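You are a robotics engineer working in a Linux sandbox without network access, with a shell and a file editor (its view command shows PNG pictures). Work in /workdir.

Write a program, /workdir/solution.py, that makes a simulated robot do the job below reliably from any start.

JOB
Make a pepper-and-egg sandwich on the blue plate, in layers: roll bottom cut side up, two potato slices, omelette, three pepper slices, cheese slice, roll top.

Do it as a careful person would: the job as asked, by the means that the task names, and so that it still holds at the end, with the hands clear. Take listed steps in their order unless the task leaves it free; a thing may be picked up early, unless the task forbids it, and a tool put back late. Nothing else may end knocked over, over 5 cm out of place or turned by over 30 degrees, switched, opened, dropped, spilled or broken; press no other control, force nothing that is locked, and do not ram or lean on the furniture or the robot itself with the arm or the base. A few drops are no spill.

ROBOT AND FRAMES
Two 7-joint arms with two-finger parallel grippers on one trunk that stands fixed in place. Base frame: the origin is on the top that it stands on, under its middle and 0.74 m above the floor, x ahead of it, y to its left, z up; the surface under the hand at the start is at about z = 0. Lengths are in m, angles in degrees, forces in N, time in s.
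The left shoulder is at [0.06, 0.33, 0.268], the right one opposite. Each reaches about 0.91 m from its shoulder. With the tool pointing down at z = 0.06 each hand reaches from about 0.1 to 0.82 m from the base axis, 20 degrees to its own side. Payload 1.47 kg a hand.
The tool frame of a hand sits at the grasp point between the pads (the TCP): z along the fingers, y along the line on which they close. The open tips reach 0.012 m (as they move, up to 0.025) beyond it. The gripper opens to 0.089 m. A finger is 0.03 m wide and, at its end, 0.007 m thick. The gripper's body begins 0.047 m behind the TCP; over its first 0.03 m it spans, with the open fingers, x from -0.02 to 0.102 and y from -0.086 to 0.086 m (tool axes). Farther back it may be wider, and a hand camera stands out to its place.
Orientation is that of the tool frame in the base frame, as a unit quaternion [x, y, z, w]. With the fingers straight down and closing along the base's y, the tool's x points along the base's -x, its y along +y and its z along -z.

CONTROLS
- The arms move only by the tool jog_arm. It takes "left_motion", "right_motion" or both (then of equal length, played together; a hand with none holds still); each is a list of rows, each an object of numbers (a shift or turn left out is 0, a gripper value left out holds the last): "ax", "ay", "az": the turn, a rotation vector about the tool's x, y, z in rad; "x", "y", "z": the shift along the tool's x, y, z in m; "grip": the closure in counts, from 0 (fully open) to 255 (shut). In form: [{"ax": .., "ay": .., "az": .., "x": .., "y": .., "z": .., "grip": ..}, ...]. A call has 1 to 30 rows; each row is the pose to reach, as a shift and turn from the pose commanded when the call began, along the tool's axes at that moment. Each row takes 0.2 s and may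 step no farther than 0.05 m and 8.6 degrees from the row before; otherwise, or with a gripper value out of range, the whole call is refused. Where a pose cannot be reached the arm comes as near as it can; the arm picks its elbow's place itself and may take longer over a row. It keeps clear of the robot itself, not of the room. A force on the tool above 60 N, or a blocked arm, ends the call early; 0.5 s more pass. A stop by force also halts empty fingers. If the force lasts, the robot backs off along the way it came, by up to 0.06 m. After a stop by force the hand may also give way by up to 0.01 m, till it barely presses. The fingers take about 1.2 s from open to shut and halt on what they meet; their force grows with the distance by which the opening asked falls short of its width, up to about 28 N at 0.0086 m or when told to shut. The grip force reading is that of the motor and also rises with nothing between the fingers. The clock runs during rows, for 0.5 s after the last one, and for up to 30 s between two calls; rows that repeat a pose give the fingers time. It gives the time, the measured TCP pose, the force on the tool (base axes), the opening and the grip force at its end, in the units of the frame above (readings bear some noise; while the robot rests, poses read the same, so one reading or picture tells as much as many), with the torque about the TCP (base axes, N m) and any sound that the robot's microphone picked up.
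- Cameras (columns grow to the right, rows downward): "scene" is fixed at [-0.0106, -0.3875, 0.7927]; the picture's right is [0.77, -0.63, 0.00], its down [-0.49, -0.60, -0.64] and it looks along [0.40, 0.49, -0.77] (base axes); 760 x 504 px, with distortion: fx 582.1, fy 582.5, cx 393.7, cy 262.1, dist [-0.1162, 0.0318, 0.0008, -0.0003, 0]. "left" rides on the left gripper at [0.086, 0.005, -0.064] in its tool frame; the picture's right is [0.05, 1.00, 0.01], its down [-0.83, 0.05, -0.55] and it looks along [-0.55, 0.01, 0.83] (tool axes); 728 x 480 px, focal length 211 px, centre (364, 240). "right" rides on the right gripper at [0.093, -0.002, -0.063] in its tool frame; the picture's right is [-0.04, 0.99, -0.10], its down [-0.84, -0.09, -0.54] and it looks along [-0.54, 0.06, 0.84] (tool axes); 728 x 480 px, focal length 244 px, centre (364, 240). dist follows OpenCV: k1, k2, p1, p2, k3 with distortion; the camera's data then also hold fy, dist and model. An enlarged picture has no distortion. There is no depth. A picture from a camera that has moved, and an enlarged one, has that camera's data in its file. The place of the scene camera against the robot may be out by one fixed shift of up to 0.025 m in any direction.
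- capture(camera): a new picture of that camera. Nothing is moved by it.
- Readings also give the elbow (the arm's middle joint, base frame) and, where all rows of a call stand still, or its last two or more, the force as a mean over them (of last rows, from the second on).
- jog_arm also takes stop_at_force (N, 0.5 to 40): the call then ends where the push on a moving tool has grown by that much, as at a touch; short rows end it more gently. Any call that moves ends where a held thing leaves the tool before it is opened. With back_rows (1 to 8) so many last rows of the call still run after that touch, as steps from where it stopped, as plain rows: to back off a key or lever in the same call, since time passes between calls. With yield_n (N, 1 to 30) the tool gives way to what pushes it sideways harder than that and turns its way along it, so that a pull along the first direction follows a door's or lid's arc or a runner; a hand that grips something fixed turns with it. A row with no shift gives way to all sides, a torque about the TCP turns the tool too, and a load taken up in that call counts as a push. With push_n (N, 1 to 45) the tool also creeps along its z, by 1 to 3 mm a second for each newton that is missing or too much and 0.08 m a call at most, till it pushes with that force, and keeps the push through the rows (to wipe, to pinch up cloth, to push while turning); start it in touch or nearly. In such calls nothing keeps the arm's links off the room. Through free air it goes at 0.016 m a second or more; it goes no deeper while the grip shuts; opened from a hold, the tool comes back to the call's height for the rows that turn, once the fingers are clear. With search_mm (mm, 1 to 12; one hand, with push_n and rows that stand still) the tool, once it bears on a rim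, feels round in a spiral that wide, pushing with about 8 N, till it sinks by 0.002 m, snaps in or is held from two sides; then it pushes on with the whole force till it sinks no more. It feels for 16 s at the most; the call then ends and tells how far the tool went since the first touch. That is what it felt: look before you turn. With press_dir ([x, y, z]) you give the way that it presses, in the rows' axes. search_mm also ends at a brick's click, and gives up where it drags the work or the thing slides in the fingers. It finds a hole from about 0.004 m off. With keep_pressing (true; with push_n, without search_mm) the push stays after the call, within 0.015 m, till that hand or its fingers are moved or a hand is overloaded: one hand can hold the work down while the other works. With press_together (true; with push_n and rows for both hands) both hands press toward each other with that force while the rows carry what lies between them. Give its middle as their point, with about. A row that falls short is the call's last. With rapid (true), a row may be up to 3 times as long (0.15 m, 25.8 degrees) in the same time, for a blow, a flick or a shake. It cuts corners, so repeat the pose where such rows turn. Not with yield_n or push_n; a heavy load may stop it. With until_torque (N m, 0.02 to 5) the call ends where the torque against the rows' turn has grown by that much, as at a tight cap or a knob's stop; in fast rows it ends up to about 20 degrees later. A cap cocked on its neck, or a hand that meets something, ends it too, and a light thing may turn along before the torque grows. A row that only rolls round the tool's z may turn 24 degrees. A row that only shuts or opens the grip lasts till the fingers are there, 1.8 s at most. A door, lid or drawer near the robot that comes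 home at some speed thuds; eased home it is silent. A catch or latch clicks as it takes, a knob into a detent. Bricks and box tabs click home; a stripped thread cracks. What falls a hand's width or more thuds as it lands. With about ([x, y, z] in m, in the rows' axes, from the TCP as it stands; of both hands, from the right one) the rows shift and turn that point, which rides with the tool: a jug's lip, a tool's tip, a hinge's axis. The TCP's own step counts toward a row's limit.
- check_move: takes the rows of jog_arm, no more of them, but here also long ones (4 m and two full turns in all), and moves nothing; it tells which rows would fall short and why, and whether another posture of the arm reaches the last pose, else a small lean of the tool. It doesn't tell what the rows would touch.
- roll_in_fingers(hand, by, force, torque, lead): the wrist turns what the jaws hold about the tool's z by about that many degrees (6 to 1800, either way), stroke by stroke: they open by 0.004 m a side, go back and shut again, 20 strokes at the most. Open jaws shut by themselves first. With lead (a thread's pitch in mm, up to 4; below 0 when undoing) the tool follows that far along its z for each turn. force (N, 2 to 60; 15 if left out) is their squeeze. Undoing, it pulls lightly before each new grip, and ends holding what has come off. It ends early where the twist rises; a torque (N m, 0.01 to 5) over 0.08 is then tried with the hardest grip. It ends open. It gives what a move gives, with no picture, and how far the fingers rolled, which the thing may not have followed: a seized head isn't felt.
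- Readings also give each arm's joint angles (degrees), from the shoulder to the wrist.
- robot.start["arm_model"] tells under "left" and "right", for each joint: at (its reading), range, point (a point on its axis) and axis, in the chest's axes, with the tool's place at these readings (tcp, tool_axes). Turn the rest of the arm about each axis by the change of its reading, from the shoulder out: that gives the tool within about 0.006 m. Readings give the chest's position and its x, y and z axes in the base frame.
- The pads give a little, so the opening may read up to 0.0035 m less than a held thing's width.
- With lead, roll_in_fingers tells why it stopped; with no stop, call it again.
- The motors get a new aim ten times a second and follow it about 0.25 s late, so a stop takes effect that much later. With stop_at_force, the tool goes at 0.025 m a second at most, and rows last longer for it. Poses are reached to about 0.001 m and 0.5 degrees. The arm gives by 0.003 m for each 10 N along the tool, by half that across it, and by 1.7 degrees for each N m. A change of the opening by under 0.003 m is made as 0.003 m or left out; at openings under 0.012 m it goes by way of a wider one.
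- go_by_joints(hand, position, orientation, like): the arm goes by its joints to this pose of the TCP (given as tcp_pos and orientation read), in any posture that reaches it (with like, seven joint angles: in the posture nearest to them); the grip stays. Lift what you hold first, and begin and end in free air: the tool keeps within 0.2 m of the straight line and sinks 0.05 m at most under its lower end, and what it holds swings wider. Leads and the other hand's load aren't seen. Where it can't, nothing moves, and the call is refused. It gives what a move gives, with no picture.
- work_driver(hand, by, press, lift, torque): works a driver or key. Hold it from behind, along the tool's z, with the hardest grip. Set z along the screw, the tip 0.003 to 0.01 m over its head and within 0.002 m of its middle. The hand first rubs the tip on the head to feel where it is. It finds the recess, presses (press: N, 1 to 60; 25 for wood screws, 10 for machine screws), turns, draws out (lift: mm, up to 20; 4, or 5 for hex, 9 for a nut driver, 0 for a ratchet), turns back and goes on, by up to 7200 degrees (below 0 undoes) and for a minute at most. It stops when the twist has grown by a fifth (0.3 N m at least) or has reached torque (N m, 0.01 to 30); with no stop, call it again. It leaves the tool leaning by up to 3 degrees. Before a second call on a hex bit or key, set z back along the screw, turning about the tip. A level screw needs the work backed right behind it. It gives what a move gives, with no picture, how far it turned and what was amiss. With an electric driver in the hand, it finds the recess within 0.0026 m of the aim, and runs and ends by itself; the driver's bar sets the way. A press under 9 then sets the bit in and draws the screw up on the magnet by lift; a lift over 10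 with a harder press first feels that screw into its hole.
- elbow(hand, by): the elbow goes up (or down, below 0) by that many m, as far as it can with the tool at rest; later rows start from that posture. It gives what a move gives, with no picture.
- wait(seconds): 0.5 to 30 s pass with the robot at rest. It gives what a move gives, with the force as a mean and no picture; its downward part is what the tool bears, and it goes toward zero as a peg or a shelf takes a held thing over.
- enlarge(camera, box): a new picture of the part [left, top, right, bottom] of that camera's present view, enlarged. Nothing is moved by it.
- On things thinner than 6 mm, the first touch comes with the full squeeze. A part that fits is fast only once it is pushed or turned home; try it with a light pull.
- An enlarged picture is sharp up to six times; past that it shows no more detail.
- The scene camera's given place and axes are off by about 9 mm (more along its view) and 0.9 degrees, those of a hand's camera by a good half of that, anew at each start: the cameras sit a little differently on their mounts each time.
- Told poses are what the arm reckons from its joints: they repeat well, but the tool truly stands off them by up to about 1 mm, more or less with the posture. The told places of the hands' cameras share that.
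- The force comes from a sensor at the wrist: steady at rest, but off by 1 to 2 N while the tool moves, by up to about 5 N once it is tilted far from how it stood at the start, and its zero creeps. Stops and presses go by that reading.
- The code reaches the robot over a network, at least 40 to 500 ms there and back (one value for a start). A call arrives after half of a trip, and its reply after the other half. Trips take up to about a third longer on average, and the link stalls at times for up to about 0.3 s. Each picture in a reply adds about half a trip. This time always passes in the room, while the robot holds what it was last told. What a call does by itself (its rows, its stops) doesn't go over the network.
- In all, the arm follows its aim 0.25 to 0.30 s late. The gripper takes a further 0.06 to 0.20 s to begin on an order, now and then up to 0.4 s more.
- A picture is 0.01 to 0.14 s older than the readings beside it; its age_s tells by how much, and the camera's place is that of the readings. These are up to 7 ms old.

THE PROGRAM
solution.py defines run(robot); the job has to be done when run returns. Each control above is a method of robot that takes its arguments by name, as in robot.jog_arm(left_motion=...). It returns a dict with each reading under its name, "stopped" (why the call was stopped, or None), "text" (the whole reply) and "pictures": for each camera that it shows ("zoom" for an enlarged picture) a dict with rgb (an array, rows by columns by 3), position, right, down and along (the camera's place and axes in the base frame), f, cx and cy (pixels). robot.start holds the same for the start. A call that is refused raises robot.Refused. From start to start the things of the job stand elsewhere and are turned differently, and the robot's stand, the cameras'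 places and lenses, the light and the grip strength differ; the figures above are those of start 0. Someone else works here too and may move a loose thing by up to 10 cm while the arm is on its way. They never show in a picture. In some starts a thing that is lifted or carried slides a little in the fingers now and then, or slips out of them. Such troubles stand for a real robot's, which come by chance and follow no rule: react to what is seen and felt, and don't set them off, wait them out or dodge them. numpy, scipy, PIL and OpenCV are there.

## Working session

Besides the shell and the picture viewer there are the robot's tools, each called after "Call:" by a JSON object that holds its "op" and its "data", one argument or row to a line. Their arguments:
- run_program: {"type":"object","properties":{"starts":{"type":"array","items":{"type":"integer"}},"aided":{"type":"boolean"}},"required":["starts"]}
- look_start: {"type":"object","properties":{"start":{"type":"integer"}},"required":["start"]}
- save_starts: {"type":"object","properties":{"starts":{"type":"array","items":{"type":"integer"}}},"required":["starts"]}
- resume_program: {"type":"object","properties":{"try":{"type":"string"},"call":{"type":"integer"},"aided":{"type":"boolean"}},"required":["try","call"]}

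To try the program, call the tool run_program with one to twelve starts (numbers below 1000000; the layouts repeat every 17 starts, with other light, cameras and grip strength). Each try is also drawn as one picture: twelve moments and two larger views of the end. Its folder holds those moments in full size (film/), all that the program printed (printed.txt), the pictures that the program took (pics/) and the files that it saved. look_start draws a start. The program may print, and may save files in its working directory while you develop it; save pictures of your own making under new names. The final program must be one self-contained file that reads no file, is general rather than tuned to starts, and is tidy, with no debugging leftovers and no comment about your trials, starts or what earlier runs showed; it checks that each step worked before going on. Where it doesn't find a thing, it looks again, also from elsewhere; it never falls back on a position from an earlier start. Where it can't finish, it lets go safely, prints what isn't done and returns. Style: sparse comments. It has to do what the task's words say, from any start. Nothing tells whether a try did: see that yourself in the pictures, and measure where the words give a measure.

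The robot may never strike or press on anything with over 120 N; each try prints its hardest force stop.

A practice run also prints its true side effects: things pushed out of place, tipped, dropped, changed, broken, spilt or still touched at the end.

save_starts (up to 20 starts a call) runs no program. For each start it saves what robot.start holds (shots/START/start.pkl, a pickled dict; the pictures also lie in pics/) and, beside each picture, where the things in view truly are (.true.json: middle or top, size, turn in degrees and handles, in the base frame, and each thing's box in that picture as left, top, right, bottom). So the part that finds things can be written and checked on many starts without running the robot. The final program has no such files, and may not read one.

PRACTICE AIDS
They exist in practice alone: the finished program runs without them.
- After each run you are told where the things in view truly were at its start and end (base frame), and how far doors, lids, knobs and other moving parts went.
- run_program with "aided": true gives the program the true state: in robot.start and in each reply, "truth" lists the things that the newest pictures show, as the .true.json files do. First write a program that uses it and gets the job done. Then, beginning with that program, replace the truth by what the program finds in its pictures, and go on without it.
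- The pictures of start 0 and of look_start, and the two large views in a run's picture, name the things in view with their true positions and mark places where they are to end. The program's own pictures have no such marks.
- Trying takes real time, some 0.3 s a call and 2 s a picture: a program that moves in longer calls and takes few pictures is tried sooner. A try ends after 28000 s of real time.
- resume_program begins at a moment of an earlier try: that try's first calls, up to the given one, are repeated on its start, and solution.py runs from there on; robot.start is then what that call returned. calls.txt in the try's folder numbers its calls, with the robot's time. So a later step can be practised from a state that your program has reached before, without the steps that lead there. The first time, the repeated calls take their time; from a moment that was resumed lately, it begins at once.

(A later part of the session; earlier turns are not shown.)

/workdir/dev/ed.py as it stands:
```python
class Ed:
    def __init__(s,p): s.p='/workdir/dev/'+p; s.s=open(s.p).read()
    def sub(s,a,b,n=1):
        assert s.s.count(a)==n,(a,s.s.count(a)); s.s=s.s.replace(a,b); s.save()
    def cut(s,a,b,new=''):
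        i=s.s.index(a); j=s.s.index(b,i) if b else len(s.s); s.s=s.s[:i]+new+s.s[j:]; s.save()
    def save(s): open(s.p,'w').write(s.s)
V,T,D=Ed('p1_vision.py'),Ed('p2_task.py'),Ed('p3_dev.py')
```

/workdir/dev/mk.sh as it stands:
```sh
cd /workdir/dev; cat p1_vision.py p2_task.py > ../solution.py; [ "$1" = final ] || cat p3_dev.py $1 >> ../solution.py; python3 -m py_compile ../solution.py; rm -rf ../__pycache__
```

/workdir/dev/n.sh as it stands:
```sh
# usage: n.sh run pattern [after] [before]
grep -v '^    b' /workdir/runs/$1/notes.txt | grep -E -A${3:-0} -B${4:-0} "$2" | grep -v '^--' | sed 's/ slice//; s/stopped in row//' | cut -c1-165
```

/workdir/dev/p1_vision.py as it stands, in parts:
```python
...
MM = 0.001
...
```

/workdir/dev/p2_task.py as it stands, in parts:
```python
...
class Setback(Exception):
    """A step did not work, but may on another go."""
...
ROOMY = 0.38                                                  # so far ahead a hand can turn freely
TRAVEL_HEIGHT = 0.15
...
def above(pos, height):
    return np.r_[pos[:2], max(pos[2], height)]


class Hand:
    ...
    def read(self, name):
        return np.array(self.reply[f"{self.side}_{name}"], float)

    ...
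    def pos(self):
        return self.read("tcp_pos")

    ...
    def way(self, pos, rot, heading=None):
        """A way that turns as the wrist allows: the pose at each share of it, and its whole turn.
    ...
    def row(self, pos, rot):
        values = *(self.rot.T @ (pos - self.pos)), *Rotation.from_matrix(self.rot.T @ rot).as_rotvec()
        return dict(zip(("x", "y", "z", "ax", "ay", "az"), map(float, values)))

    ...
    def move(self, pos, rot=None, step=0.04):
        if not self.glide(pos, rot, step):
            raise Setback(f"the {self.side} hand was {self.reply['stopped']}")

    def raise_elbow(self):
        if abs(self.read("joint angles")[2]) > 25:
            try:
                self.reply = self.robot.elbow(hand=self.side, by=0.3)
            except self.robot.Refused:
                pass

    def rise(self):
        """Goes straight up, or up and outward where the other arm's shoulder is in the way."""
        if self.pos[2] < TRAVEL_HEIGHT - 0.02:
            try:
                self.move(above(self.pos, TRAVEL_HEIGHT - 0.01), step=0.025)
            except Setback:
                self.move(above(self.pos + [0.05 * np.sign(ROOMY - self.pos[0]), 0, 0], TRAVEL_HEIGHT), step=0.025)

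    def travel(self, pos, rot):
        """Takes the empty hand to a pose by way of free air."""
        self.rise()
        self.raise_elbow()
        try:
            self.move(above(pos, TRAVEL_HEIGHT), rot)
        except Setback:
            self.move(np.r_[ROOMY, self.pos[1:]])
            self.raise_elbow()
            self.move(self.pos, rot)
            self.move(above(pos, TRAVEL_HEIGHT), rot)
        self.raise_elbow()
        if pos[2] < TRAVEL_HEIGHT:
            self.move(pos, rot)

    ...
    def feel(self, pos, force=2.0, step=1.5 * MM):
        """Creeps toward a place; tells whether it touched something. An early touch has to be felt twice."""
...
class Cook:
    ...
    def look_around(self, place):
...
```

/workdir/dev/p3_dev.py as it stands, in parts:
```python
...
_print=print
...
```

```bash
cd /workdir; for s in 17 340000; do echo == $s; grep -E "opening|pinch|STOP|carry" runs/080_start$s/notes.txt | sed -E -e 's/ t[0-9]*\.[0-9] / /' -e 's/stopped in //' -e 's/\(.*commanded p?//' -e 's/  carry.* w/ w/' -e 's/  pinch.* w/ w/' -e 's/\/[0-9.]+//' -e 's/ Fz.*//' -e 's/ width [0-9.]+//' | tr -d '\n' | sed 's/  opening/\n/g'; echo; done; tail -4 runs/080_start612000/notes.txt; tail -30 runs/080_start612000/calls.txt | tr '\n' ';'
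```

```text
== 17

 48.8 short -1.5 deeper 0.0 w49.7 g1.8  STOP row 6  [166.1 205.7 81.3] w49.7 g1.4
 47.0 short -0.6 deeper 1.9 w48.0 g1.6  STOP row 7  [167.5 192.4 92.6] w47.6 g1.4 w48.0 g1.8 w48.0 g1.4 w47.6 g1.2
 46.6 short 9.8 deeper 0.0  STOP row 3  [165.6 194.3 37.3] w52.8 g1.0 w47.2 g1.1
 45.4 short 9.0 deeper 1.8 w46.8 g2.1  STOP row 8  [164.9 192.4 94.6] w45.6 g0.0
 44.5 short 7.8 deeper 3.1 w46.0 g2.3  STOP row 8  [165.8 191.0 96.8] w44.9 g0.0
 42.8 short 8.0 deeper 4.7 w44.5 g2.9 w44.5 g2.4 w44.5 g2.9 w44.5 g2.8
 49.3 short -1.5 deeper 0.0 w50.4 g1.8 w50.4 g1.3 w50.1 g1.5 w50.1 g1.7
 46.8 short 9.5 deeper 0.0 w47.6 g1.4 w47.6 g1.1 w47.6 g1.8 w47.6 g2.0
 49.5 short -0.6 deeper 0.0 w50.4 g1.5 w50.4 g1.6 w50.4 g1.6 w50.4 g1.2
 46.7 short 9.9 deeper 0.0 w47.6 g1.4 w47.6 g1.2 w47.6 g0.8 w47.6 g1.2
== 340000

 49.0 short -0.7 deeper 0.0 w50.0 g1.8 w49.6 g1.3 w49.6 g1.2 w49.6 g1.3
 46.7 short 9.8 deeper 0.0 w47.6 g1.5  STOP row 8  [164.7 193.1 95.1] w46.9 g0.1
 47.4 short -0.1 deeper 1.8 w49.0 g2.2 w49.0 g1.9 w49.0 g2.0 w49.0 g1.9
 49.4 short -0.4 deeper 0.0 w50.3 g2.2 w50.3 g2.0  STOP row 11  [166.1 160.6 83.3] w49.6 g0.0
 47.7 short 0.4 deeper 1.5 w49.0 g1.6 w49.0 g1.8 w49.0 g1.8 w49.0 g1.6
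 49.3 short 0.6 deeper 0.0 w50.3 g1.8 w50.3 g1.1  STOP row 6  [233.6 160.2 87.2] w49.6 g0.1
 47.3 short -3.2 deeper 2.0 w49.0 g1.7  STOP row 5  [179.1 171.4 78.2] w47.6 g0.0
 45.9 short -3.0 deeper 3.3 w47.3 g3.7 w47.3 g4.0 w47.3 g3.7 w47.3 g3.8
 49.4 short -0.4 deeper 0.0 w50.3 g2.0 w50.3 g1.9 w50.3 g1.4 w50.3 g2.2
 49.1 short 0.2 deeper 0.0 w50.0 g2.4 w50.0 g1.8 w49.6 g2.0 w49.6 g1.9
  feel False left [0.6 -0.7 -0.3] t194.1 [138.5 192.3 26.6] w72.0/71.8 g0.1 Fz0.3
  NUDGED
END
PRINT FAILED the right hand does not reach [0.189 0.193 0.15 ]
89 165.7 s check_move;90 165.8 s check_move;91 171.1 s jog_arm;92 176.2 s jog_arm;93 177.3 s elbow;94 178.8 s jog_arm;95 178.9 s capture;96 180.8 s jog_arm;97 182.3 s jog_arm;98 185.8 s jog_arm;99 186.9 s jog_arm;100 188.1 s jog_arm;101 189.2 s jog_arm;102 191.1 s jog_arm;103 192.4 s jog_arm;104 194.1 s jog_arm;105 195.3 s wait;106 196.4 s wait;107 197.6 s wait;108 198.8 s wait;109 199.9 s wait;110 201.8 s jog_arm;111 202.9 s jog_arm;112 204.0 s wait;113 205.2 s wait;114 206.3 s wait;115 207.5 s wait;116 208.7 s wait;117 209.6 s jog_arm;118 210.5 s jog_arm;
```

```bash
cd /workdir; cat > dev/x18.py <<'E'


def run(robot):
    h=Hand(robot,'right')
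    def show(t): _print(t,h.pos.round(3),h.read('joint angles').round(),h.reply['stopped'])
    show('start')
    for d in ([0,0,.11],[.05,0,.11],[.1,0,.11],[.05,-.05,.11],[0.02,-.03,.11],[.03,0,0],[0,-.03,0]):
        for n in (1,8):
            _print(d,n,robot.check_move(right_motion=[h.row(h.pos+np.array(d)*k/n,h.rot) for k in range(1,n+1)])['text'][:150])
    raise SystemExit
E
bash dev/mk.sh x18.py
```

```text
(no output)
```

Call:
{"op": "resume_program", "data": {
  "try": "080_start612000",
  "call": 110
}}

```text
start 612000: the program ran to its end; ended at 204 s after 15 calls; force stops 0; side effects: none; picture: runs/081_start612000/film.png
truly, at the start (base frame, m): roll bottom middle [0.545, 0.188, 0.009], turned 91.0 degrees; potato slice middle [0.345, -0.279, 0.021], turned -19.0 degrees; potato slice middle [0.44, -0.273, 0.021], turned -7.0 degrees; omelette middle [0.261, -0.18, 0.023], turned 91.0 degrees; roasted pepper slice middle [0.33, -0.156, 0.02], turned -48.0 degrees; roasted pepper slice middle [0.376, -0.144, 0.02], turned 125.0 degrees; roasted pepper slice middle [0.446, -0.178, 0.02], turned -83.0 degrees; cheese slice middle [0.245, 0.243, 0.038], turned 107.0 degrees; roll top middle [0.169, 0.214, 0.019], turned 90.0 degrees; blue oval plate middle [0.312, 0.048, 0.02], turned -74.0 degrees; black griddle middle [0.339, -0.207, 0.018], turned 87.0 degrees; beech cutting board middle [0.34, 0.001, 0.006], turned -89.0 degrees; cheddar block middle [0.242, 0.247, 0.024], turned 97.0 degrees
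truly, at the end (base frame, m): roll bottom middle [0.545, 0.188, 0.009], turned 91.0 degrees; potato slice middle [0.345, -0.279, 0.021], turned -19.0 degrees; potato slice middle [0.44, -0.273, 0.021], turned -7.0 degrees; omelette middle [0.261, -0.18, 0.023], turned 91.0 degrees; roasted pepper slice middle [0.33, -0.156, 0.02], turned -48.0 degrees; roasted pepper slice middle [0.376, -0.144, 0.02], turned 125.0 degrees; roasted pepper slice middle [0.446, -0.178, 0.02], turned -83.0 degrees; cheese slice middle [0.245, 0.243, 0.038], turned 107.0 degrees; roll top middle [0.147, 0.199, 0.014], turned 86.0 degrees; blue oval plate middle [0.312, 0.048, 0.02], turned -74.0 degrees; cheddar block middle [0.242, 0.247, 0.024], turned 97.0 degrees; beech cutting board middle [0.34, 0.001, 0.006], turned -89.0 degrees
start [0.138 0.194 0.097] [  34.   23.   48.  123.  -29.   34. -166.] None
[0, 0, 0.11] 1 right hand would fall short: row 1 (row 1: the arm would meet the other arm; short by 0.11 m and 0.0 degrees; no clear posture reaches the last pose f
[0, 0, 0.11] 8 right hand would fall short: row 1, 2, 3, 4, 5, 6, 7, 8 (row 1: the arm would meet the other arm; short by 0.014 m and 0.0 degrees; no clear posture r
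[0.05, 0, 0.11] 1 right hand would fall short: row 1 (row 1: the arm would meet the other arm; short by 0.121 m and 0.0 degrees; another posture of the arm reaches the 
[0.05, 0, 0.11] 8 right hand would fall short: row 1, 2, 3, 4, 5, 6, 7, 8 (row 1: the arm would meet the other arm; short by 0.014 m and 0.0 degrees; another posture of
[0.1, 0, 0.11] 1 right hand would fall short: row 1 (row 1: the arm would meet the other arm; short by 0.147 m and 0.0 degrees; another posture of the arm reaches the 
[0.1, 0, 0.11] 8 right hand would fall short: row 1, 2, 3, 4, 5, 6, 7, 8 (row 1: the arm would meet the other arm; short by 0.017 m and 0.0 degrees; another posture of
[0.05, -0.05, 0.11] 1 right hand would fall short: row 1 (row 1: the arm would meet the other arm; short by 0.129 m and 0.0 degrees; another posture of the arm reaches the 
[0.05, -0.05, 0.11] 8 right hand would fall short: row 1, 2, 3, 4, 5, 6, 7, 8 (row 1: the arm would meet the other arm; short by 0.014 m and 0.0 degrees; another posture of
[0.02, -0.03, 0.11] 1 right hand would fall short: row 1 (row 1: the arm would meet the other arm; short by 0.116 m and 0.0 degrees; another posture of the arm reaches the 
[0.02, -0.03, 0.11] 8 right hand would fall short: row 1, 2, 3, 4, 5, 6, 7, 8 (row 1: the arm would meet the other arm; short by 0.014 m and 0.0 degrees; another posture of
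[0.03, 0, 0] 1 every row is in reach
[0.03, 0, 0] 8 every row is in reach
[0, -0.03, 0] 1 every row is in reach
[0, -0.03, 0] 8 every row is in reach
```

```bash
cd /workdir/dev; python3 - <<'E'
from ed import *
T.cut('    def rise(self):','    def travel(self','''    def rise(self):
        """Goes straight up, edging outward where the other arm's shoulder is in the way."""
        for _ in range(5):
            if self.pos[2] > TRAVEL_HEIGHT - 0.02:
                return
            try:
                self.move(above(self.pos, TRAVEL_HEIGHT - 0.01), step=0.025)
            except Setback:
                self.feel(self.pos + [0.02 * np.sign(ROOMY - self.pos[0]), 0, 0], 4.0, 3 * MM)
        raise Setback(f"the {self.side} hand cannot rise")

''')
E
sed -n '/def rise/,/def park/p' p2_task.py; cat > x18.py <<'E'


def run(robot):
    c=Cook(robot); h=c.hand
    def show(t): _print(t,h.pos.round(3),h.read('joint angles').round(),h.reply['stopped'],h.shortfalls)
    h.rise(); show('rise'); c.look_around(h.pos); show('looked')
    raise SystemExit
E
cd ..; bash dev/mk.sh x18.py
```

```text
    def rise(self):
        """Goes straight up, edging outward where the other arm's shoulder is in the way."""
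        for _ in range(5):
            if self.pos[2] > TRAVEL_HEIGHT - 0.02:
                return
            try:
                self.move(above(self.pos, TRAVEL_HEIGHT - 0.01), step=0.025)
            except Setback:
                self.feel(self.pos + [0.02 * np.sign(ROOMY - self.pos[0]), 0, 0], 4.0, 3 * MM)
        raise Setback(f"the {self.side} hand cannot rise")

    def travel(self, pos, rot):
        """Takes the empty hand to a pose by way of free air."""
        self.rise()
        self.raise_elbow()
        try:
            self.move(above(pos, TRAVEL_HEIGHT), rot)
        except Setback:
            self.move(np.r_[ROOMY, self.pos[1:]])
            self.raise_elbow()
            self.move(self.pos, rot)
            self.move(above(pos, TRAVEL_HEIGHT), rot)
        self.raise_elbow()
        if pos[2] < TRAVEL_HEIGHT:
            self.move(pos, rot)

    def park(self):
```

Call:
{"op": "resume_program", "data": {
  "try": "080_start612000",
  "call": 104
}}

```text
start 612000: the program ran to its end; ended at 219 s after 16 calls; force stops 0; side effects: none; picture: runs/082_start612000/film.png
truly, at the start (base frame, m): roll bottom middle [0.545, 0.188, 0.009], turned 91.0 degrees; potato slice middle [0.345, -0.279, 0.021], turned -19.0 degrees; potato slice middle [0.44, -0.273, 0.021], turned -7.0 degrees; omelette middle [0.261, -0.18, 0.023], turned 91.0 degrees; roasted pepper slice middle [0.33, -0.156, 0.02], turned -48.0 degrees; roasted pepper slice middle [0.376, -0.144, 0.02], turned 125.0 degrees; roasted pepper slice middle [0.446, -0.178, 0.02], turned -83.0 degrees; cheese slice middle [0.245, 0.243, 0.038], turned 107.0 degrees; roll top middle [0.169, 0.214, 0.019], turned 90.0 degrees; blue oval plate middle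 [0.312, 0.048, 0.02], turned -74.0 degrees; black griddle middle [0.339, -0.207, 0.018], turned 87.0 degrees; beech cutting board middle [0.34, 0.001, 0.006], turned -89.0 degrees; cheddar block middle [0.242, 0.247, 0.024], turned 97.0 degrees
truly, at the end (base frame, m): roll bottom middle [0.545, 0.188, 0.009], turned 91.0 degrees; potato slice middle [0.345, -0.279, 0.021], turned -19.0 degrees; potato slice middle [0.44, -0.273, 0.021], turned -7.0 degrees; omelette middle [0.261, -0.18, 0.023], turned 91.0 degrees; roasted pepper slice middle [0.33, -0.156, 0.02], turned -48.0 degrees; roasted pepper slice middle [0.376, -0.144, 0.02], turned 125.0 degrees; roasted pepper slice middle [0.446, -0.178, 0.02], turned -83.0 degrees; cheese slice middle [0.245, 0.243, 0.038], turned 107.0 degrees; roll top middle [0.148, 0.198, 0.014], turned 86.0 degrees; blue oval plate middle [0.312, 0.048, 0.02], turned -74.0 degrees; cheddar block middle [0.242, 0.247, 0.024], turned 97.0 degrees; beech cutting board middle [0.34, 0.001, 0.006], turned -89.0 degrees; black griddle middle [0.339, -0.207, 0.018], turned 87.0 degrees
rise [0.178 0.193 0.14 ] [  20.   23.   60.  120.  -29.   41. -171.] None 2
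looked [0.27  0.193 0.2  ] [58. 20. 12. 97. -4. 64.  3.] None 2
```

```bash
cd /workdir/dev; python3 - <<'E'
from ed import *
T.sub('''            self.move(np.r_[ROOMY, self.pos[1:]])
            self.raise_elbow()
            self.move(self.pos, rot)
            self.move(above(pos, TRAVEL_HEIGHT), rot)
''','''            detour = np.r_[ROOMY, 0.7 * self.pos[1], self.pos[2]]
            for pose in ((detour, self.rot), (detour, rot), (above(pos, TRAVEL_HEIGHT), rot)):
                self.raise_elbow()
                self.move(*pose)
''')
E
cd ..; bash dev/mk.sh
```

```text
(no output)
```

Call:
{"op": "run_program", "data": {
  "starts": [612000,340000,612004]
}}

```text
start 612000: the program ran to its end; ended at 651 s after 359 calls; force stops 0; side effects: none; picture: runs/083_start612000/film.png
truly, at the start (base frame, m): roll bottom middle [0.545, 0.188, 0.009], turned 91.0 degrees; potato slice middle [0.345, -0.279, 0.021], turned -19.0 degrees; potato slice middle [0.44, -0.273, 0.021], turned -7.0 degrees; omelette middle [0.261, -0.18, 0.023], turned 91.0 degrees; roasted pepper slice middle [0.33, -0.156, 0.02], turned -48.0 degrees; roasted pepper slice middle [0.376, -0.144, 0.02], turned 125.0 degrees; roasted pepper slice middle [0.446, -0.178, 0.02], turned -83.0 degrees; cheese slice middle [0.245, 0.243, 0.038], turned 107.0 degrees; roll top middle [0.169, 0.214, 0.019], turned 90.0 degrees; blue oval plate middle [0.312, 0.048, 0.02], turned -74.0 degrees; black griddle middle [0.339, -0.207, 0.018], turned 87.0 degrees; beech cutting board middle [0.34, 0.001, 0.006], turned -89.0 degrees; cheddar block middle [0.242, 0.247, 0.024], turned 97.0 degrees
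truly, at the end (base frame, m): roll bottom middle [0.312, 0.048, 0.025], turned 106.0 degrees; potato slice middle [0.3, 0.092, 0.039], turned 107.0 degrees; omelette middle [0.312, 0.049, 0.052], turned 106.0 degrees; roasted pepper slice middle [0.314, 0.049, 0.064], turned 16.0 degrees; roasted pepper slice middle [0.304, 0.086, 0.064], turned -164.0 degrees; roasted pepper slice middle [0.322, 0.014, 0.064], turned 15.0 degrees; cheese slice middle [0.316, 0.038, 0.071], turned 106.0 degrees; roll top middle [0.311, 0.049, 0.087], turned 105.0 degrees; blue oval plate middle [0.312, 0.048, 0.02], turned -74.0 degrees; black griddle middle [0.339, -0.207, 0.018], turned 87.0 degrees; beech cutting board middle [0.341, 0.001, 0.006], turned -89.0 degrees; cheddar block middle [0.242, 0.248, 0.024], turned 98.0 degrees
Trying again: the roll top slipped out of the fingers.
Trying again: the roll top slipped out of the fingers.

start 340000: the program ran to its end; ended at 561 s after 350 calls; force stops 0; side effects: none; picture: runs/083_start340000/film.png
truly, at the start (base frame, m): roll bottom middle [0.545, 0.188, 0.009], turned 91.0 degrees; potato slice middle [0.345, -0.279, 0.021], turned -19.0 degrees; potato slice middle [0.44, -0.273, 0.021], turned -7.0 degrees; omelette middle [0.261, -0.18, 0.023], turned 91.0 degrees; roasted pepper slice middle [0.33, -0.156, 0.02], turned -48.0 degrees; roasted pepper slice middle [0.376, -0.144, 0.02], turned 125.0 degrees; roasted pepper slice middle [0.446, -0.178, 0.02], turned -83.0 degrees; cheese slice middle [0.245, 0.243, 0.038], turned 107.0 degrees; roll top middle [0.168, 0.214, 0.019], turned 90.0 degrees; blue oval plate middle [0.312, 0.048, 0.02], turned -74.0 degrees; beech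 cutting board middle [0.34, 0.001, 0.006], turned -89.0 degrees; cheddar block middle [0.242, 0.247, 0.024], turned 97.0 degrees; black griddle middle [0.339, -0.207, 0.018], turned 87.0 degrees
truly, at the end (base frame, m): roll bottom middle [0.312, 0.049, 0.025], turned 106.0 degrees; potato slice middle [0.322, 0.012, 0.039], turned -74.0 degrees; potato slice middle [0.301, 0.084, 0.039], turned 107.0 degrees; omelette middle [0.311, 0.05, 0.052], turned 105.0 degrees; roasted pepper slice middle [0.314, 0.049, 0.064], turned 16.0 degrees; roasted pepper slice middle [0.304, 0.085, 0.064], turned -164.0 degrees; roasted pepper slice middle [0.322, 0.014, 0.064], turned 15.0 degrees; cheese slice middle [0.323, 0.025, 0.071], turned 109.0 degrees; roll top middle [0.31, 0.051, 0.087], turned 107.0 degrees; blue oval plate middle [0.312, 0.048, 0.02], turned -74.0 degrees; beech cutting board middle [0.34, 0.001, 0.006], turned -89.0 degrees; cheddar block middle [0.262, 0.247, 0.024], turned 119.0 degrees; black griddle middle [0.339, -0.207, 0.018], turned 87.0 degrees
Trying again: the roll top slipped out of the fingers.

start 612004: the program ran to its end; ended at 631 s after 378 calls; force stops 0; side effects: none; picture: runs/083_start612004/film.png
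truly, at the start (base frame, m): roll bottom middle [0.531, 0.015, 0.007], turned 113.0 degrees; potato slice middle [0.413, -0.276, 0.012], turned 68.0 degrees; potato slice middle [0.427, -0.2, 0.012], turned -121.0 degrees; omelette middle [0.343, -0.354, 0.014], turned -168.0 degrees; roasted pepper slice middle [0.287, -0.29, 0.011], turned -15.0 degrees; roasted pepper slice middle [0.284, -0.24, 0.011], turned 180.0 degrees; roasted pepper slice middle [0.294, -0.191, 0.011], turned 168.0 degrees; cheese slice middle [0.297, 0.199, 0.029], turned -174.0 degrees; roll top middle [0.465, 0.294, 0.016], turned -10.0 degrees; blue oval plate middle [0.322, -0.023, 0.011], turned -76.0 degrees; black griddle middle [0.363, -0.284, 0.009], turned -177.0 degrees; beech cutting board middle [0.366, -0.052, -0.004], turned -93.0 degrees; cheddar block middle [0.294, 0.194, 0.014], turned 161.0 degrees
truly, at the end (base frame, m): roll bottom middle [0.322, -0.024, 0.016], turned 104.0 degrees; potato slice middle [0.331, -0.061, 0.03], turned 105.0 degrees; potato slice middle [0.313, 0.012, 0.03], turned -75.0 degrees; omelette middle [0.323, -0.028, 0.043], turned -75.0 degrees; roasted pepper slice middle [0.324, -0.023, 0.055], turned -165.0 degrees; roasted pepper slice middle [0.315, 0.011, 0.055], turned 14.0 degrees; roasted pepper slice middle [0.331, -0.058, 0.055], turned -167.0 degrees; cheese slice middle [0.321, -0.023, 0.062], turned -76.0 degrees; roll top middle [0.322, -0.024, 0.078], turned -76.0 degrees; blue oval plate middle [0.322, -0.023, 0.011], turned -76.0 degrees; black griddle middle [0.363, -0.284, 0.009], turned -177.0 degrees; beech cutting board middle [0.366, -0.052, -0.004], turned -93.0 degrees; cheddar block middle [0.294, 0.194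, 0.014], turned 161.0 degrees
Trying again: the potato slice slipped out of the fingers.
Trying again: the potato slice is no longer where it was seen.
Trying again: the cheese slice slipped out of the fingers.
```

```bash
cd /workdir; ls; ls dev; wc -l dev/p1_vision.py dev/p2_task.py dev/p3_dev.py; cat dev/mk.sh
```

```text
dev
pics
runs
shots
solution.py
start0
aided1.py
base.py
cache
common.py
ed.py
ev.sh
final_033.txt
final_049.txt
final_051.txt
final_074.txt
final_077.txt
gaps.pkl
gaps.py
h.png
layers.py
lst.py
mk.sh
multi.py
n.sh
o.png
o2.png
oa.png
old_p2.txt
p1_v23.txt
p1_v29.txt
p1_v63.txt
p1_v74.txt
p1_vision.py
p2_task.py
p2_v23.txt
p2_v29.txt
p2_v33.txt
p2_v49.txt
p2_v63.txt
p2_v74.txt
p3_dev.py
pinches.py
probe.py
probe2.py
rec.py
rec2.py
rec3.py
rec4.py
rec5.py
rec6.py
rep.py
sc0.png
sc12.png
sc18.png
sc6.png
sheet.py
show.py
slide.pkl
slide.py
slide2.py
slide3.py
slides.py
stats.py
surveyonly.py
t1.py
t10.py
t2.py
t3.py
t4.py
t5.py
t6.py
t7.py
t8.py
t9.py
tc.py
tp.py
tq.py
u1.py
u2.log
u2.py
u3.py
u4.py
u5.py
u6.py
widths.py
x1.py
x10.py
x11.py
x12.py
x13.py
x14.py
x15.py
x16.py
x17.py
x18.py
x2.py
x3.py
x4.py
x5.py
x6.py
x7.py
x8.py
x9.py
  403 dev/p1_vision.py
  777 dev/p2_task.py
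   72 dev/p3_dev.py
 1252 total
cd /workdir/dev; cat p1_vision.py p2_task.py > ../solution.py; [ "$1" = final ] || cat p3_dev.py $1 >> ../solution.py; python3 -m py_compile ../solution.py; rm -rf ../__pycache__
```

```bash
cd /workdir; cat dev/p2_task.py | head -520
```

```text
# ---------------------------------------------------------------- moving

class Setback(Exception):
    """A step did not work, but may on another go."""


class NotSeen(Exception):
    """A thing was not found from anywhere."""


POSTS = np.array([[0.06, 0.33], [0.06, -0.33], [0.03, 0.0]])  # the arms' columns and the mast between them
FAR_LIMIT = 0.6                                               # the hand's camera stays short of the wall
ROOMY = 0.38                                                  # so far ahead a hand can turn freely
TRAVEL_HEIGHT = 0.15
FINGER_WIDTH, FINGER_THICKNESS = 0.03, 0.0075
UNDERSIDE = np.array([[x, y, -0.047] for x in (-0.02, 0.02, 0.06, 0.102) for y in (-0.07, -0.035, 0, 0.035, 0.07)])


def downward(yaw, pitch=0.0):
    return turn(yaw) @ DOWNWARD @ turn(pitch, "y")


def above(pos, height):
    return np.r_[pos[:2], max(pos[2], height)]


class Hand:
    def __init__(self, robot, side):
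        self.robot, self.side, self.reply = robot, side, robot.start
        self.sign = 1 if side == "left" else -1
        self.shoulder = np.array([0.06, 0.33 * self.sign])
        self.asked, self.home = self.opening, (self.pos, self.rot)
        self.shortfalls = 0
        picture = robot.capture(camera=side)["pictures"][side]
        axes = Rotation.from_matrix(np.c_[picture["right"], picture["down"], picture["along"]]).as_matrix()
        self.told = Mount(self.rot.T @ (picture["position"] - self.pos), self.rot.T @ axes)
        self.mount = replace(self.told)

    def read(self, name):
        return np.array(self.reply[f"{self.side}_{name}"], float)

    @property
    def pos(self):
        return self.read("tcp_pos")

    @property
    def rot(self):
        return Rotation.from_quat(self.read("orientation")).as_matrix()

    @property
    def opening(self):
        return float(self.read("gripper_width"))

    @property
    def squeeze(self):
        return float(self.read("gripper_force"))

    def holds(self):
        """Whether something is between the jaws; a faint squeeze is read several times."""
        if self.asked >= OPEN:
            return False
        squeezes = [self.squeeze]
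        while np.mean(squeezes) < 0.35 + 0.9 / len(squeezes):
            if len(squeezes) == 6:
                return False
            self.wait()
            squeezes.append(self.squeeze)
        return True

    def look(self):
        picture = self.robot.capture(camera=self.side)["pictures"][self.side]
        rot = np.c_[picture["right"], picture["down"], picture["along"]] @ self.told.rot.T
        return View(picture, self.mount, picture["position"] - rot @ self.told.pos, rot, self.opening)

    def ease(self, pos):
        """How far a place lies inside the ring that this hand reaches from above."""
        radius = np.linalg.norm(pos[:2] - self.shoulder)
        return min(radius - 0.2, 0.71 - radius, 0.06)

    def bearing(self, pos):
        dx, dy = pos[:2] - self.shoulder
        return np.degrees(np.arctan2(dy, dx))

    def wrist(self, pos, rot):
        """About where the last joint stands in that pose, with the elbow up."""
        yaw = np.degrees(np.arctan2(-rot[1, 0], -rot[0, 0]))
        return self.sign * (yaw - self.bearing(pos)) % 360 - 180

    def awkwardness(self, pos, rot):
        wrist, camera = self.wrist(pos, rot), (pos + 0.12 * rot[:, 0])[:2]
        return (abs(wrist + 70) / 180 + max(abs(wrist) - 160, 0) / 10 + 100 * max(camera[0] - FAR_LIMIT, 0)
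                + 60 * max(0.16 - np.linalg.norm(POSTS - camera, axis=1).min(), 0))

    def way(self, pos, rot, heading=None):
        """A way that turns as the wrist allows: the pose at each share of it, and its whole turn.
        It is straight, or curves so as to end along a heading."""
        start, start_rot = self.pos, self.rot
        joint = self.read("joint angles")[6]
        wrist = joint + wrap(self.wrist(start, start_rot) - joint, 360)
        goal = (self.wrist(pos, rot) + 200) % 360 - 200
        yaw = self.bearing(pos) - self.bearing(start) + self.sign * (goal - wrist)
        lean = Rotation.from_matrix((turn(yaw) @ start_rot).T @ rot).as_rotvec()
        late = np.zeros(3) if heading is None else heading * ((pos - start) @ heading)

        def pose(share):
            early = share if heading is None else share * (2 - share)
            return (start + early * (pos - start - late) + share ** 2 * late,
                    turn(early * yaw) @ start_rot @ spin(early * lean))

        return pose, abs(yaw) + np.degrees(np.linalg.norm(lean))

    def row(self, pos, rot):
        values = *(self.rot.T @ (pos - self.pos)), *Rotation.from_matrix(self.rot.T @ rot).as_rotvec()
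        return dict(zip(("x", "y", "z", "ax", "ay", "az"), map(float, values)))

    def is_at(self, pos, rot):
        return np.linalg.norm(pos - self.pos) < 0.008 and Rotation.from_matrix(self.rot.T @ rot).magnitude() < 0.05

    def reaches(self, places, rot):
        pose, _ = self.way(places[0], rot)
        rows = [self.row(*pose(share)) for share in (0.25, 0.5, 0.75)] + [self.row(pos, rot) for pos in places]
        return "fall short" not in self.robot.check_move(**{f"{self.side}_motion": rows})["text"]

    def jog(self, rows, **options):
        try:
            self.reply = self.robot.jog_arm(**{f"{self.side}_motion": rows}, **options)
        except self.robot.Refused as refusal:
            raise Setback(f"a move was refused ({refusal})") from refusal
        return not self.reply["stopped"]

    def wait(self, seconds=0.5):
        self.reply = self.robot.wait(seconds=seconds)

    def glide(self, pos, rot=None, step=0.04, heading=None, **options):
        """Goes to a pose. False if it was stopped."""
        pos = np.array(pos, float)
        pose, degrees = self.way(pos, self.rot if rot is None else rot, heading)
        rows = max(np.linalg.norm(pos - self.pos) / step, degrees / 7.5) * (1 if heading is None else 1.3)
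        if options:
            shares = np.linspace(0, 1, int(rows) + 2)[1:]
        else:
            shares = (1 - np.cos(np.linspace(0, np.pi, int(rows * np.pi / 2) + 3)[1:])) / 2
        for part in np.array_split(shares, np.ceil(len(shares) / 30)):
            if not self.jog([self.row(*pose(share)) for share in part], **options):
                return False
            if not self.is_at(*pose(part[-1])):
                self.shortfalls += 1
                raise Setback(f"the {self.side} hand does not reach {pos.round(3)}")
        return True

    def move(self, pos, rot=None, step=0.04):
        if not self.glide(pos, rot, step):
            raise Setback(f"the {self.side} hand was {self.reply['stopped']}")

    def raise_elbow(self):
        if abs(self.read("joint angles")[2]) > 25:
            try:
                self.reply = self.robot.elbow(hand=self.side, by=0.3)
            except self.robot.Refused:
                pass

    def rise(self):
        """Goes straight up, edging outward where the other arm's shoulder is in the way."""
        for _ in range(5):
            if self.pos[2] > TRAVEL_HEIGHT - 0.02:
                return
            try:
                self.move(above(self.pos, TRAVEL_HEIGHT - 0.01), step=0.025)
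            except Setback:
                self.feel(self.pos + [0.02 * np.sign(ROOMY - self.pos[0]), 0, 0], 4.0, 3 * MM)
        raise Setback(f"the {self.side} hand cannot rise")

    def travel(self, pos, rot):
        """Takes the empty hand to a pose by way of free air."""
        self.rise()
        self.raise_elbow()
        try:
            self.move(above(pos, TRAVEL_HEIGHT), rot)
        except Setback:
            detour = np.r_[ROOMY, 0.7 * self.pos[1], self.pos[2]]
            for pose in ((detour, self.rot), (detour, rot), (above(pos, TRAVEL_HEIGHT), rot)):
                self.raise_elbow()
                self.move(*pose)
        self.raise_elbow()
        if pos[2] < TRAVEL_HEIGHT:
            self.move(pos, rot)

    def park(self):
        pos, rot = np.array([0.33, 0.54 * self.sign, 0.27]), downward(110 * self.sign)
        if not self.is_at(pos, rot):
            self.travel(pos, rot)

    def feel(self, pos, force=2.0, step=1.5 * MM):
        """Creeps toward a place; tells whether it touched something. An early touch has to be felt twice."""
        for _ in range(2):
            if self.glide(pos, step=step, stop_at_force=force):
                return False
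            if np.linalg.norm(pos - self.pos) < 0.009:
                break
        return True

    def free_side(self):
        """With one finger resting on something: on which side of the tool's y the other one is."""
        torque = self.read("torque")
        self.move(self.pos + self.rot[:, 2] * MM)
        side = 1 if (self.read("torque") - torque) @ self.rot[:, 0] > 0 else -1
        self.move(self.pos - self.rot[:, 2] * MM)
        return side

    def set_opening(self, opening):
        self.asked = min(opening, OPEN)
        if not self.jog([{"grip": float(255 * (1 - self.asked / OPEN))}] * 3):
            self.wait(1.0)

    def settle(self):
        """Waits till the jaws are at rest."""
        for _ in range(8):
            opening, squeeze = self.opening, self.squeeze
            self.wait()
            if abs(self.opening - opening) < 0.6 * MM and abs(self.squeeze - squeeze) < 1.5:
                break

    def pinch(self, opening):
        """Closes in one go, since jaws that halt just short of the opening asked drive on hard; then eases off.
        Tells whether it holds something."""
        for asked in (opening, opening - 3.5 * MM):
            self.set_opening(asked)
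            self.settle()
            if self.opening - asked > 2.8 * MM:
                self.set_opening(self.opening - 2.1 * MM)
            if self.holds():
                return True
        return False


# ---------------------------------------------------------------- the job

# Each part in its order: what it is, and where it goes along the roll, counted away from the griddle.
PARTS = ((BOTTOM, 0), (POTATO, 0.036), (POTATO, -0.036), (OMELETTE, 0), (PEPPER, 0.036), (PEPPER, 0),
         (PEPPER, -0.036), (CHEESE, 0), (LID, 0))
WANTED = Counter([PLATE, GRIDDLE, *(kind for kind, _ in PARTS)])
WORK_AREA = ((0.09, 0.68), (-0.52, 0.47))
SURVEY = (((0.39, 0.12, 0.30), 0, 22), ((0.37, 0.0, 0.27), 90, 0),
          ((0.37, 0.13, 0.27), 170, 12), ((0.36, 0.20, 0.22), 255, 10))  # for the left hand; mirrored for the right
SURE = 0.55
FLOOR = 4 * MM  # of the plate, over its foot
RIMS = {GRIDDLE: 4 * MM, PLATE: 15 * MM}
PINCH = {BOTTOM: 8.5 * MM, POTATO: 3.8 * MM, OMELETTE: 4.6 * MM, PEPPER: 4.1 * MM, CHEESE: 3.2 * MM,
         LID: 8.5 * MM}  # how far under its seen width the jaws are sent
GRIP_ANGLES = {POTATO: {0: 0, 90: 4 * MM, 25: 6 * MM, -25: 6 * MM, 55: 8 * MM, -55: 8 * MM},
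               PEPPER: {0: 0, 90: 7 * MM}}  # each with the room that it has to win


@dataclass
class Grip:
    merit: float
    manner: tuple
    foot: np.ndarray  # on the thing's underside, midway between the fingers
    rot: np.ndarray
    width: float
    opening: float

    def tcp(self, rot, height, opening):
        """Where the TCP is when the finger tips stand that high over the thing's underside."""
        up = -self.rot[:, 2]
        return self.foot + up * (height + abs(rot[:, 0] @ up) * FINGER_WIDTH / 2) - rot[:, 2] * tip_reach(opening)


def excludes(known, find):
    """Whether a find is a known thing over again, or would lie within it."""
    if (known.kind in RIMS) != (find.kind in RIMS) or not known.covers(find.pos):
        return False
    alike = 0.7 < find.size[1] / known.size[1] < 1.4 and 0.7 < find.size[0] / known.size[0] < 1.4
    return alike and find.covers(known.pos) or known.foot - 0.01 < find.pos[2] < known.top


def likeliest(merits, missing):
    """Of the finds, those that agree with each other and have the most merit together."""
    ranked = sorted(merits, key=merits.get, reverse=True)
    rivals = [{better, worse} for better, worse in combinations(ranked, 2) if excludes(better, worse)]
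    choices = [[]]
    for first in ranked:
        chosen = [first]
        for thing in ranked:
            if (thing is not first and sum(other.kind is thing.kind for other in chosen) < missing[thing.kind]
                    and not any({thing, other} in rivals for other in chosen)):
                chosen.append(thing)
        choices.append(chosen)
    return max(choices, key=lambda chosen: sum(map(merits.get, chosen)))


class Cook:
    def __init__(self, robot):
        self.hands = [Hand(robot, "right"), Hand(robot, "left")]
        self.hand = self.hands[0]
        self.things = []
        self.laid = {}
        self.plate = None
        self.board = 0.0
        self.onward = np.array([0.0, 1.0, 0.0])
        self.roll_widths = {BOTTOM: 0, LID: 0}
        self.deeper = 0.0
        self.tried = Counter()
        self.doubts = 0
        self.slipped = False

    @property
    def stack(self):
        return [self.laid[part] for part in sorted(self.laid)]

    @property
    def top_layer(self):
        return [thing for thing in self.stack if thing.kind is self.stack[-1].kind]

    def known(self, kind):
        return [thing for thing in self.things if thing.kind is kind]

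    def use(self, hand):
        for other in self.hands:
            if other is not hand:
                other.park()
        self.hand = hand

    def hands_for(self, pos):
        return sorted(self.hands, key=lambda hand: -hand.ease(pos) - 0.01 * hand.sign * pos[1]
                      - 0.001 * (hand is self.hand))

    # -------- finding things

    def survey_views(self, shift):
        views = []
        for hand in self.hands:
            self.use(hand)
            hand.park()
            for pos, yaw, pitch in SURVEY:
                hand.travel((pos + np.array(shift)) * [1, hand.sign, 1], downward(yaw * hand.sign, pitch))
                views.append(hand.look())
        return views

    def calibrate(self, views):
        """Finds the plate, and from it how the cameras truly sit."""
        mounts = [hand.mount for hand in self.hands]
        for view in views[::len(SURVEY)]:
            for hand in self.hands:
                hand.mount.pos, hand.mount.rot = hand.told.pos, hand.told.rot
            plate = Plan([view], 0.02, WORK_AREA).guesses(PLATE, 1)[0]
            fit([plate], views, [slack((20, 20, 15))], (15, 15, 10, 8, 5, 3, 2, 1, 1), mounts)
            if sum(support(plate, [view])[0] < SURE for view in views) <= 1:
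                self.board = plate.foot
                return True
        return False

    def first_survey(self):
        for shift in ((0, 0, 0), (-0.04, 0.02, 0.02), (0.04, -0.04, 0)):
            views = self.survey_views(shift)
            if self.calibrate(views):
                self.update(views, WORK_AREA)
                things = [thing for thing in self.things if thing.kind is not GRIDDLE]
                fit(things, views, [free_slack(thing) for thing in things], (3, 2, 1.5, 1, 1),
                    [hand.mount for hand in self.hands])
                for griddle, plate in zip(self.known(GRIDDLE), self.known(PLATE)):
                    self.onward = plate.pos - griddle.pos
                return
        raise NotSeen("no blue plate is to be seen")

    def unhidden(self, views, height):
        """The views without those layers of the sandwich that may hide a thing at that height."""
        return [view.without([thing for thing in self.stack if thing.top > height + 3 * MM]) for view in views]

    def is_gone(self, thing, views, least=0.8):
        """Whether near views show enough of the thing's place, and not the thing."""
        views = self.unhidden([view for view in views if np.linalg.norm(view.pos - thing.pos) < 0.33], thing.peak)
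        return (support(thing, views)[1] > least
                and refit(thing, views, slack((2, 2, 1), yaw=2, size=0.005), (2, 1.5, 1))[0] < SURE - 0.15)

    def fallen(self, kind, views, area):
        """Candidates that lean on the sandwich or on a rim, as (belief, thing)."""
        if kind is PEPPER:
            known = [thing for thing in self.things + self.stack if thing.kind is kind]
            guesses = red_lumps([view.without(known) for view in views], [*area, (self.board, self.board + 0.085)])
        else:
            plan = Plan(views, (self.board + self.level(kind)) / 2 + 0.012, area)
            guesses = [replace(guess, rot=guess.rot @ turn(pitch, "y"))
                       for guess in plan.guesses(kind, 8) for pitch in (-25, 25)
                       if self.plate.distance([guess.pos])[0] < 0.04]
        for guess in guesses:
            clear = self.unhidden(views, guess.peak)
            for _ in range(2):
                score, guess = refit(replace(guess, size=np.array(kind.size)), clear,
                                     slack((12, 12, 12), (30, 20), 20, 0.025), (10, 7, 5, 3, 2, 1.5, 1))
            yield score - 0.04, guess.unrolled() if kind is PEPPER else guess

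    def add_finds(self, kinds, views, area, sure=SURE):
        found = []
        for kind in kinds:
            heights = [self.board + height for height in {CHEESE: (0.024, 0), PLATE: (0,)}.get(kind, (0.002,))]
            if self.stack and kind not in RIMS:
                heights.append(self.level(kind))
                found += self.fallen(kind, views, area)
            for height in heights:
                found += search(kind, self.unhidden(views, height + kind.size[2]), height, area, WANTED[kind] + 6)
        missing = self.missing()
        merits = {thing: score - sure for score, thing in found if score > sure and thing.kind in missing and all(
            other in self.stack and other.top < thing.pos[2] and belief(other, views) < score
            for other in self.things + self.stack if excludes(other, thing))}
        self.things += likeliest(merits, missing)

    def missing(self):
        return WANTED - Counter(thing.kind for thing in self.things + self.stack)

    def update(self, views, area, sure=SURE):
        """Forgets what has left its place, and searches the area for all that is missing."""
        self.things = [thing for thing in self.things if not self.is_gone(thing, views)]
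        if PLATE in self.missing():
            self.add_finds([PLATE], views, area)
        for plate in self.known(PLATE):
            for thing in self.stack:
                swing = turn(wrap(plate.yaw - self.plate.yaw))
                thing.pos = np.r_[plate.pos[:2], self.plate.pos[2]] + swing @ (thing.pos - self.plate.pos)
                thing.rot = swing @ thing.rot
            self.plate = plate
            gone = [thing for thing in self.top_layer if self.is_gone(thing, views)]
            self.add_finds(self.missing(), views, area, sure)
            gone = [thing for thing in gone if not any(
                other.pos[2] > thing.top and other.distance([thing.pos])[0] < 0.02 for other in self.things)]
            self.laid = {part: thing for part, thing in self.laid.items() if thing not in gone}
            self.add_finds({thing.kind for thing in gone}, views, area)

    def look_around(self, place):
        centre = np.r_[np.clip(place[:2], (0.27, -0.42), (0.48, 0.36)), 0.2]
        if self.hand.ease(centre) < 0.02:
            self.use(self.hands_for(centre)[0])
        views = []
        for wrist in (40, 110, 180):
            self.hand.travel(centre, downward(self.hand.bearing(centre) + self.hand.sign * wrist))
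            views.append(self.hand.look())
        self.update(views, [(middle - 0.22, middle + 0.22) for middle in place[:2]])

    def find(self, kind):
        """The loose things of a kind; if none is known, all food is sorted out anew from elsewhere."""
        for shift, sure in (((0.03, 0.08, -0.03), SURE), ((-0.05, 0.02, -0.04), SURE - 0.08)):
            if not self.known(kind):
                self.things = [thing for thing in self.things if thing.kind in RIMS]
                self.update(self.survey_views(shift), WORK_AREA, sure)
        if not self.known(kind):
            raise NotSeen(f"no {kind.name} is to be seen")
        return self.known(kind)

    def let_go(self):
        """Sets down what the hand still holds, right where it is, and lifts the open hand."""
        hand = self.hand
        if hand.holds():
            hand.feel(np.r_[hand.pos[:2], self.board], step=3 * MM)
            hand.set_opening(hand.opening + 0.02)
        hand.rise()
        if hand.opening < OPEN - 3 * MM:
            hand.set_opening(OPEN)

    def lose(self, thing, place, why):
        if thing in self.things:
            self.things.remove(thing)
        self.let_go()
        self.look_around(place)
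        raise Setback(f"the {thing.kind.name} {why}")

    # -------- picking

    def room(self, thing, points):
        """The least distance from the points to what stands round the thing; if in it, the taller the worse."""
        room = 1.0
        for other in self.things + self.stack:
            low = points[points[:, 2] < other.top - 3 * MM]
            if other is not thing and len(low):
                distance = other.distance(low)
                if other.kind in RIMS and other.covers(thing.pos):
                    distance = -distance - RIMS[other.kind]
                room = min(room, distance.min() if distance.min() > 0 else (low[:, 2].min() - other.top) / 3)
        return room

    def plan_grip(self, thing):
        finger = np.array([[x * FINGER_WIDTH / 2, y, 0] for x in (-1, 0, 1) for y in (0, FINGER_THICKNESS)])
        grips = []
        for angle, cost in GRIP_ANGLES.get(thing.kind, {0: 0}).items():
            rot = thing.rot @ downward(angle)
            width = 2 * np.max(thing.ring() @ turn(angle)[:2, 1])
            if thing.kind is PEPPER and angle:
                width -= 1.1 * MM  # its ends taper
            for shift in (0, -0.009, 0.009):
                foot = thing.pos + rot @ [shift, 0, thing.size[2] / 2]
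                rooms = np.array([self.room(thing, foot + side * (finger + [0, width / 2, 0]) @ rot.T)
                                  for side in (-1, 1)])
                gaps = np.clip(rooms / 2, 2.5 * MM, (7, 3.5)[self.tried.total() // 2 % 2] * MM)
                merit = (min(*rooms, 12 * MM, 3 * rooms.min() - 7 * MM) - cost - 0.3 * abs(shift)
                         - 2.5 * MM * self.tried[angle, shift] ** 2)
                grips.append(Grip(merit, (angle, shift), foot + rot[:, 1] * (gaps[1] - gaps[0]) / 2, rot,
                                  width, width + gaps.sum()))
        return max(grips, key=lambda grip: grip.merit)

    def clashes(self, pos, rot):
        """Whether the gripper's body would meet something in that pose."""
        points = pos + UNDERSIDE @ rot.T
        return any(np.any((thing.distance(points) < 0.008) & (points[:, 2] < thing.top + 4 * MM))
                   for thing in self.things + self.stack)

    def twists(self, grip):
        """The turns of the tool against a grip in which the hand can make it, the handiest first."""
        twists = [turn(flip) @ turn(lean, "y") for flip in (0, 180) for lean in range(-20, 31, 10)]
        for twist in sorted(twists, key=lambda twist: slant(twist) / 8 + max(slant(grip.rot @ twist) - 30, 0) / 4
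                            + self.hand.awkwardness(grip.foot, grip.rot @ twist)):
            rot = grip.rot @ twist
            hover, pos = (grip.tcp(rot, height, grip.opening) for height in (0.05, 0))
            if not self.clashes(pos, rot) and self.hand.reaches([above(hover, TRAVEL_HEIGHT), hover, pos], rot):
                yield twist

    def choose_hand(self, grip):
        """Takes a hand that can make the grip and returns its twist; others where a move has fallen short."""
        for hand in sorted(self.hands_for(grip.foot), key=lambda hand: hand.shortfalls):
            self.use(hand)
```

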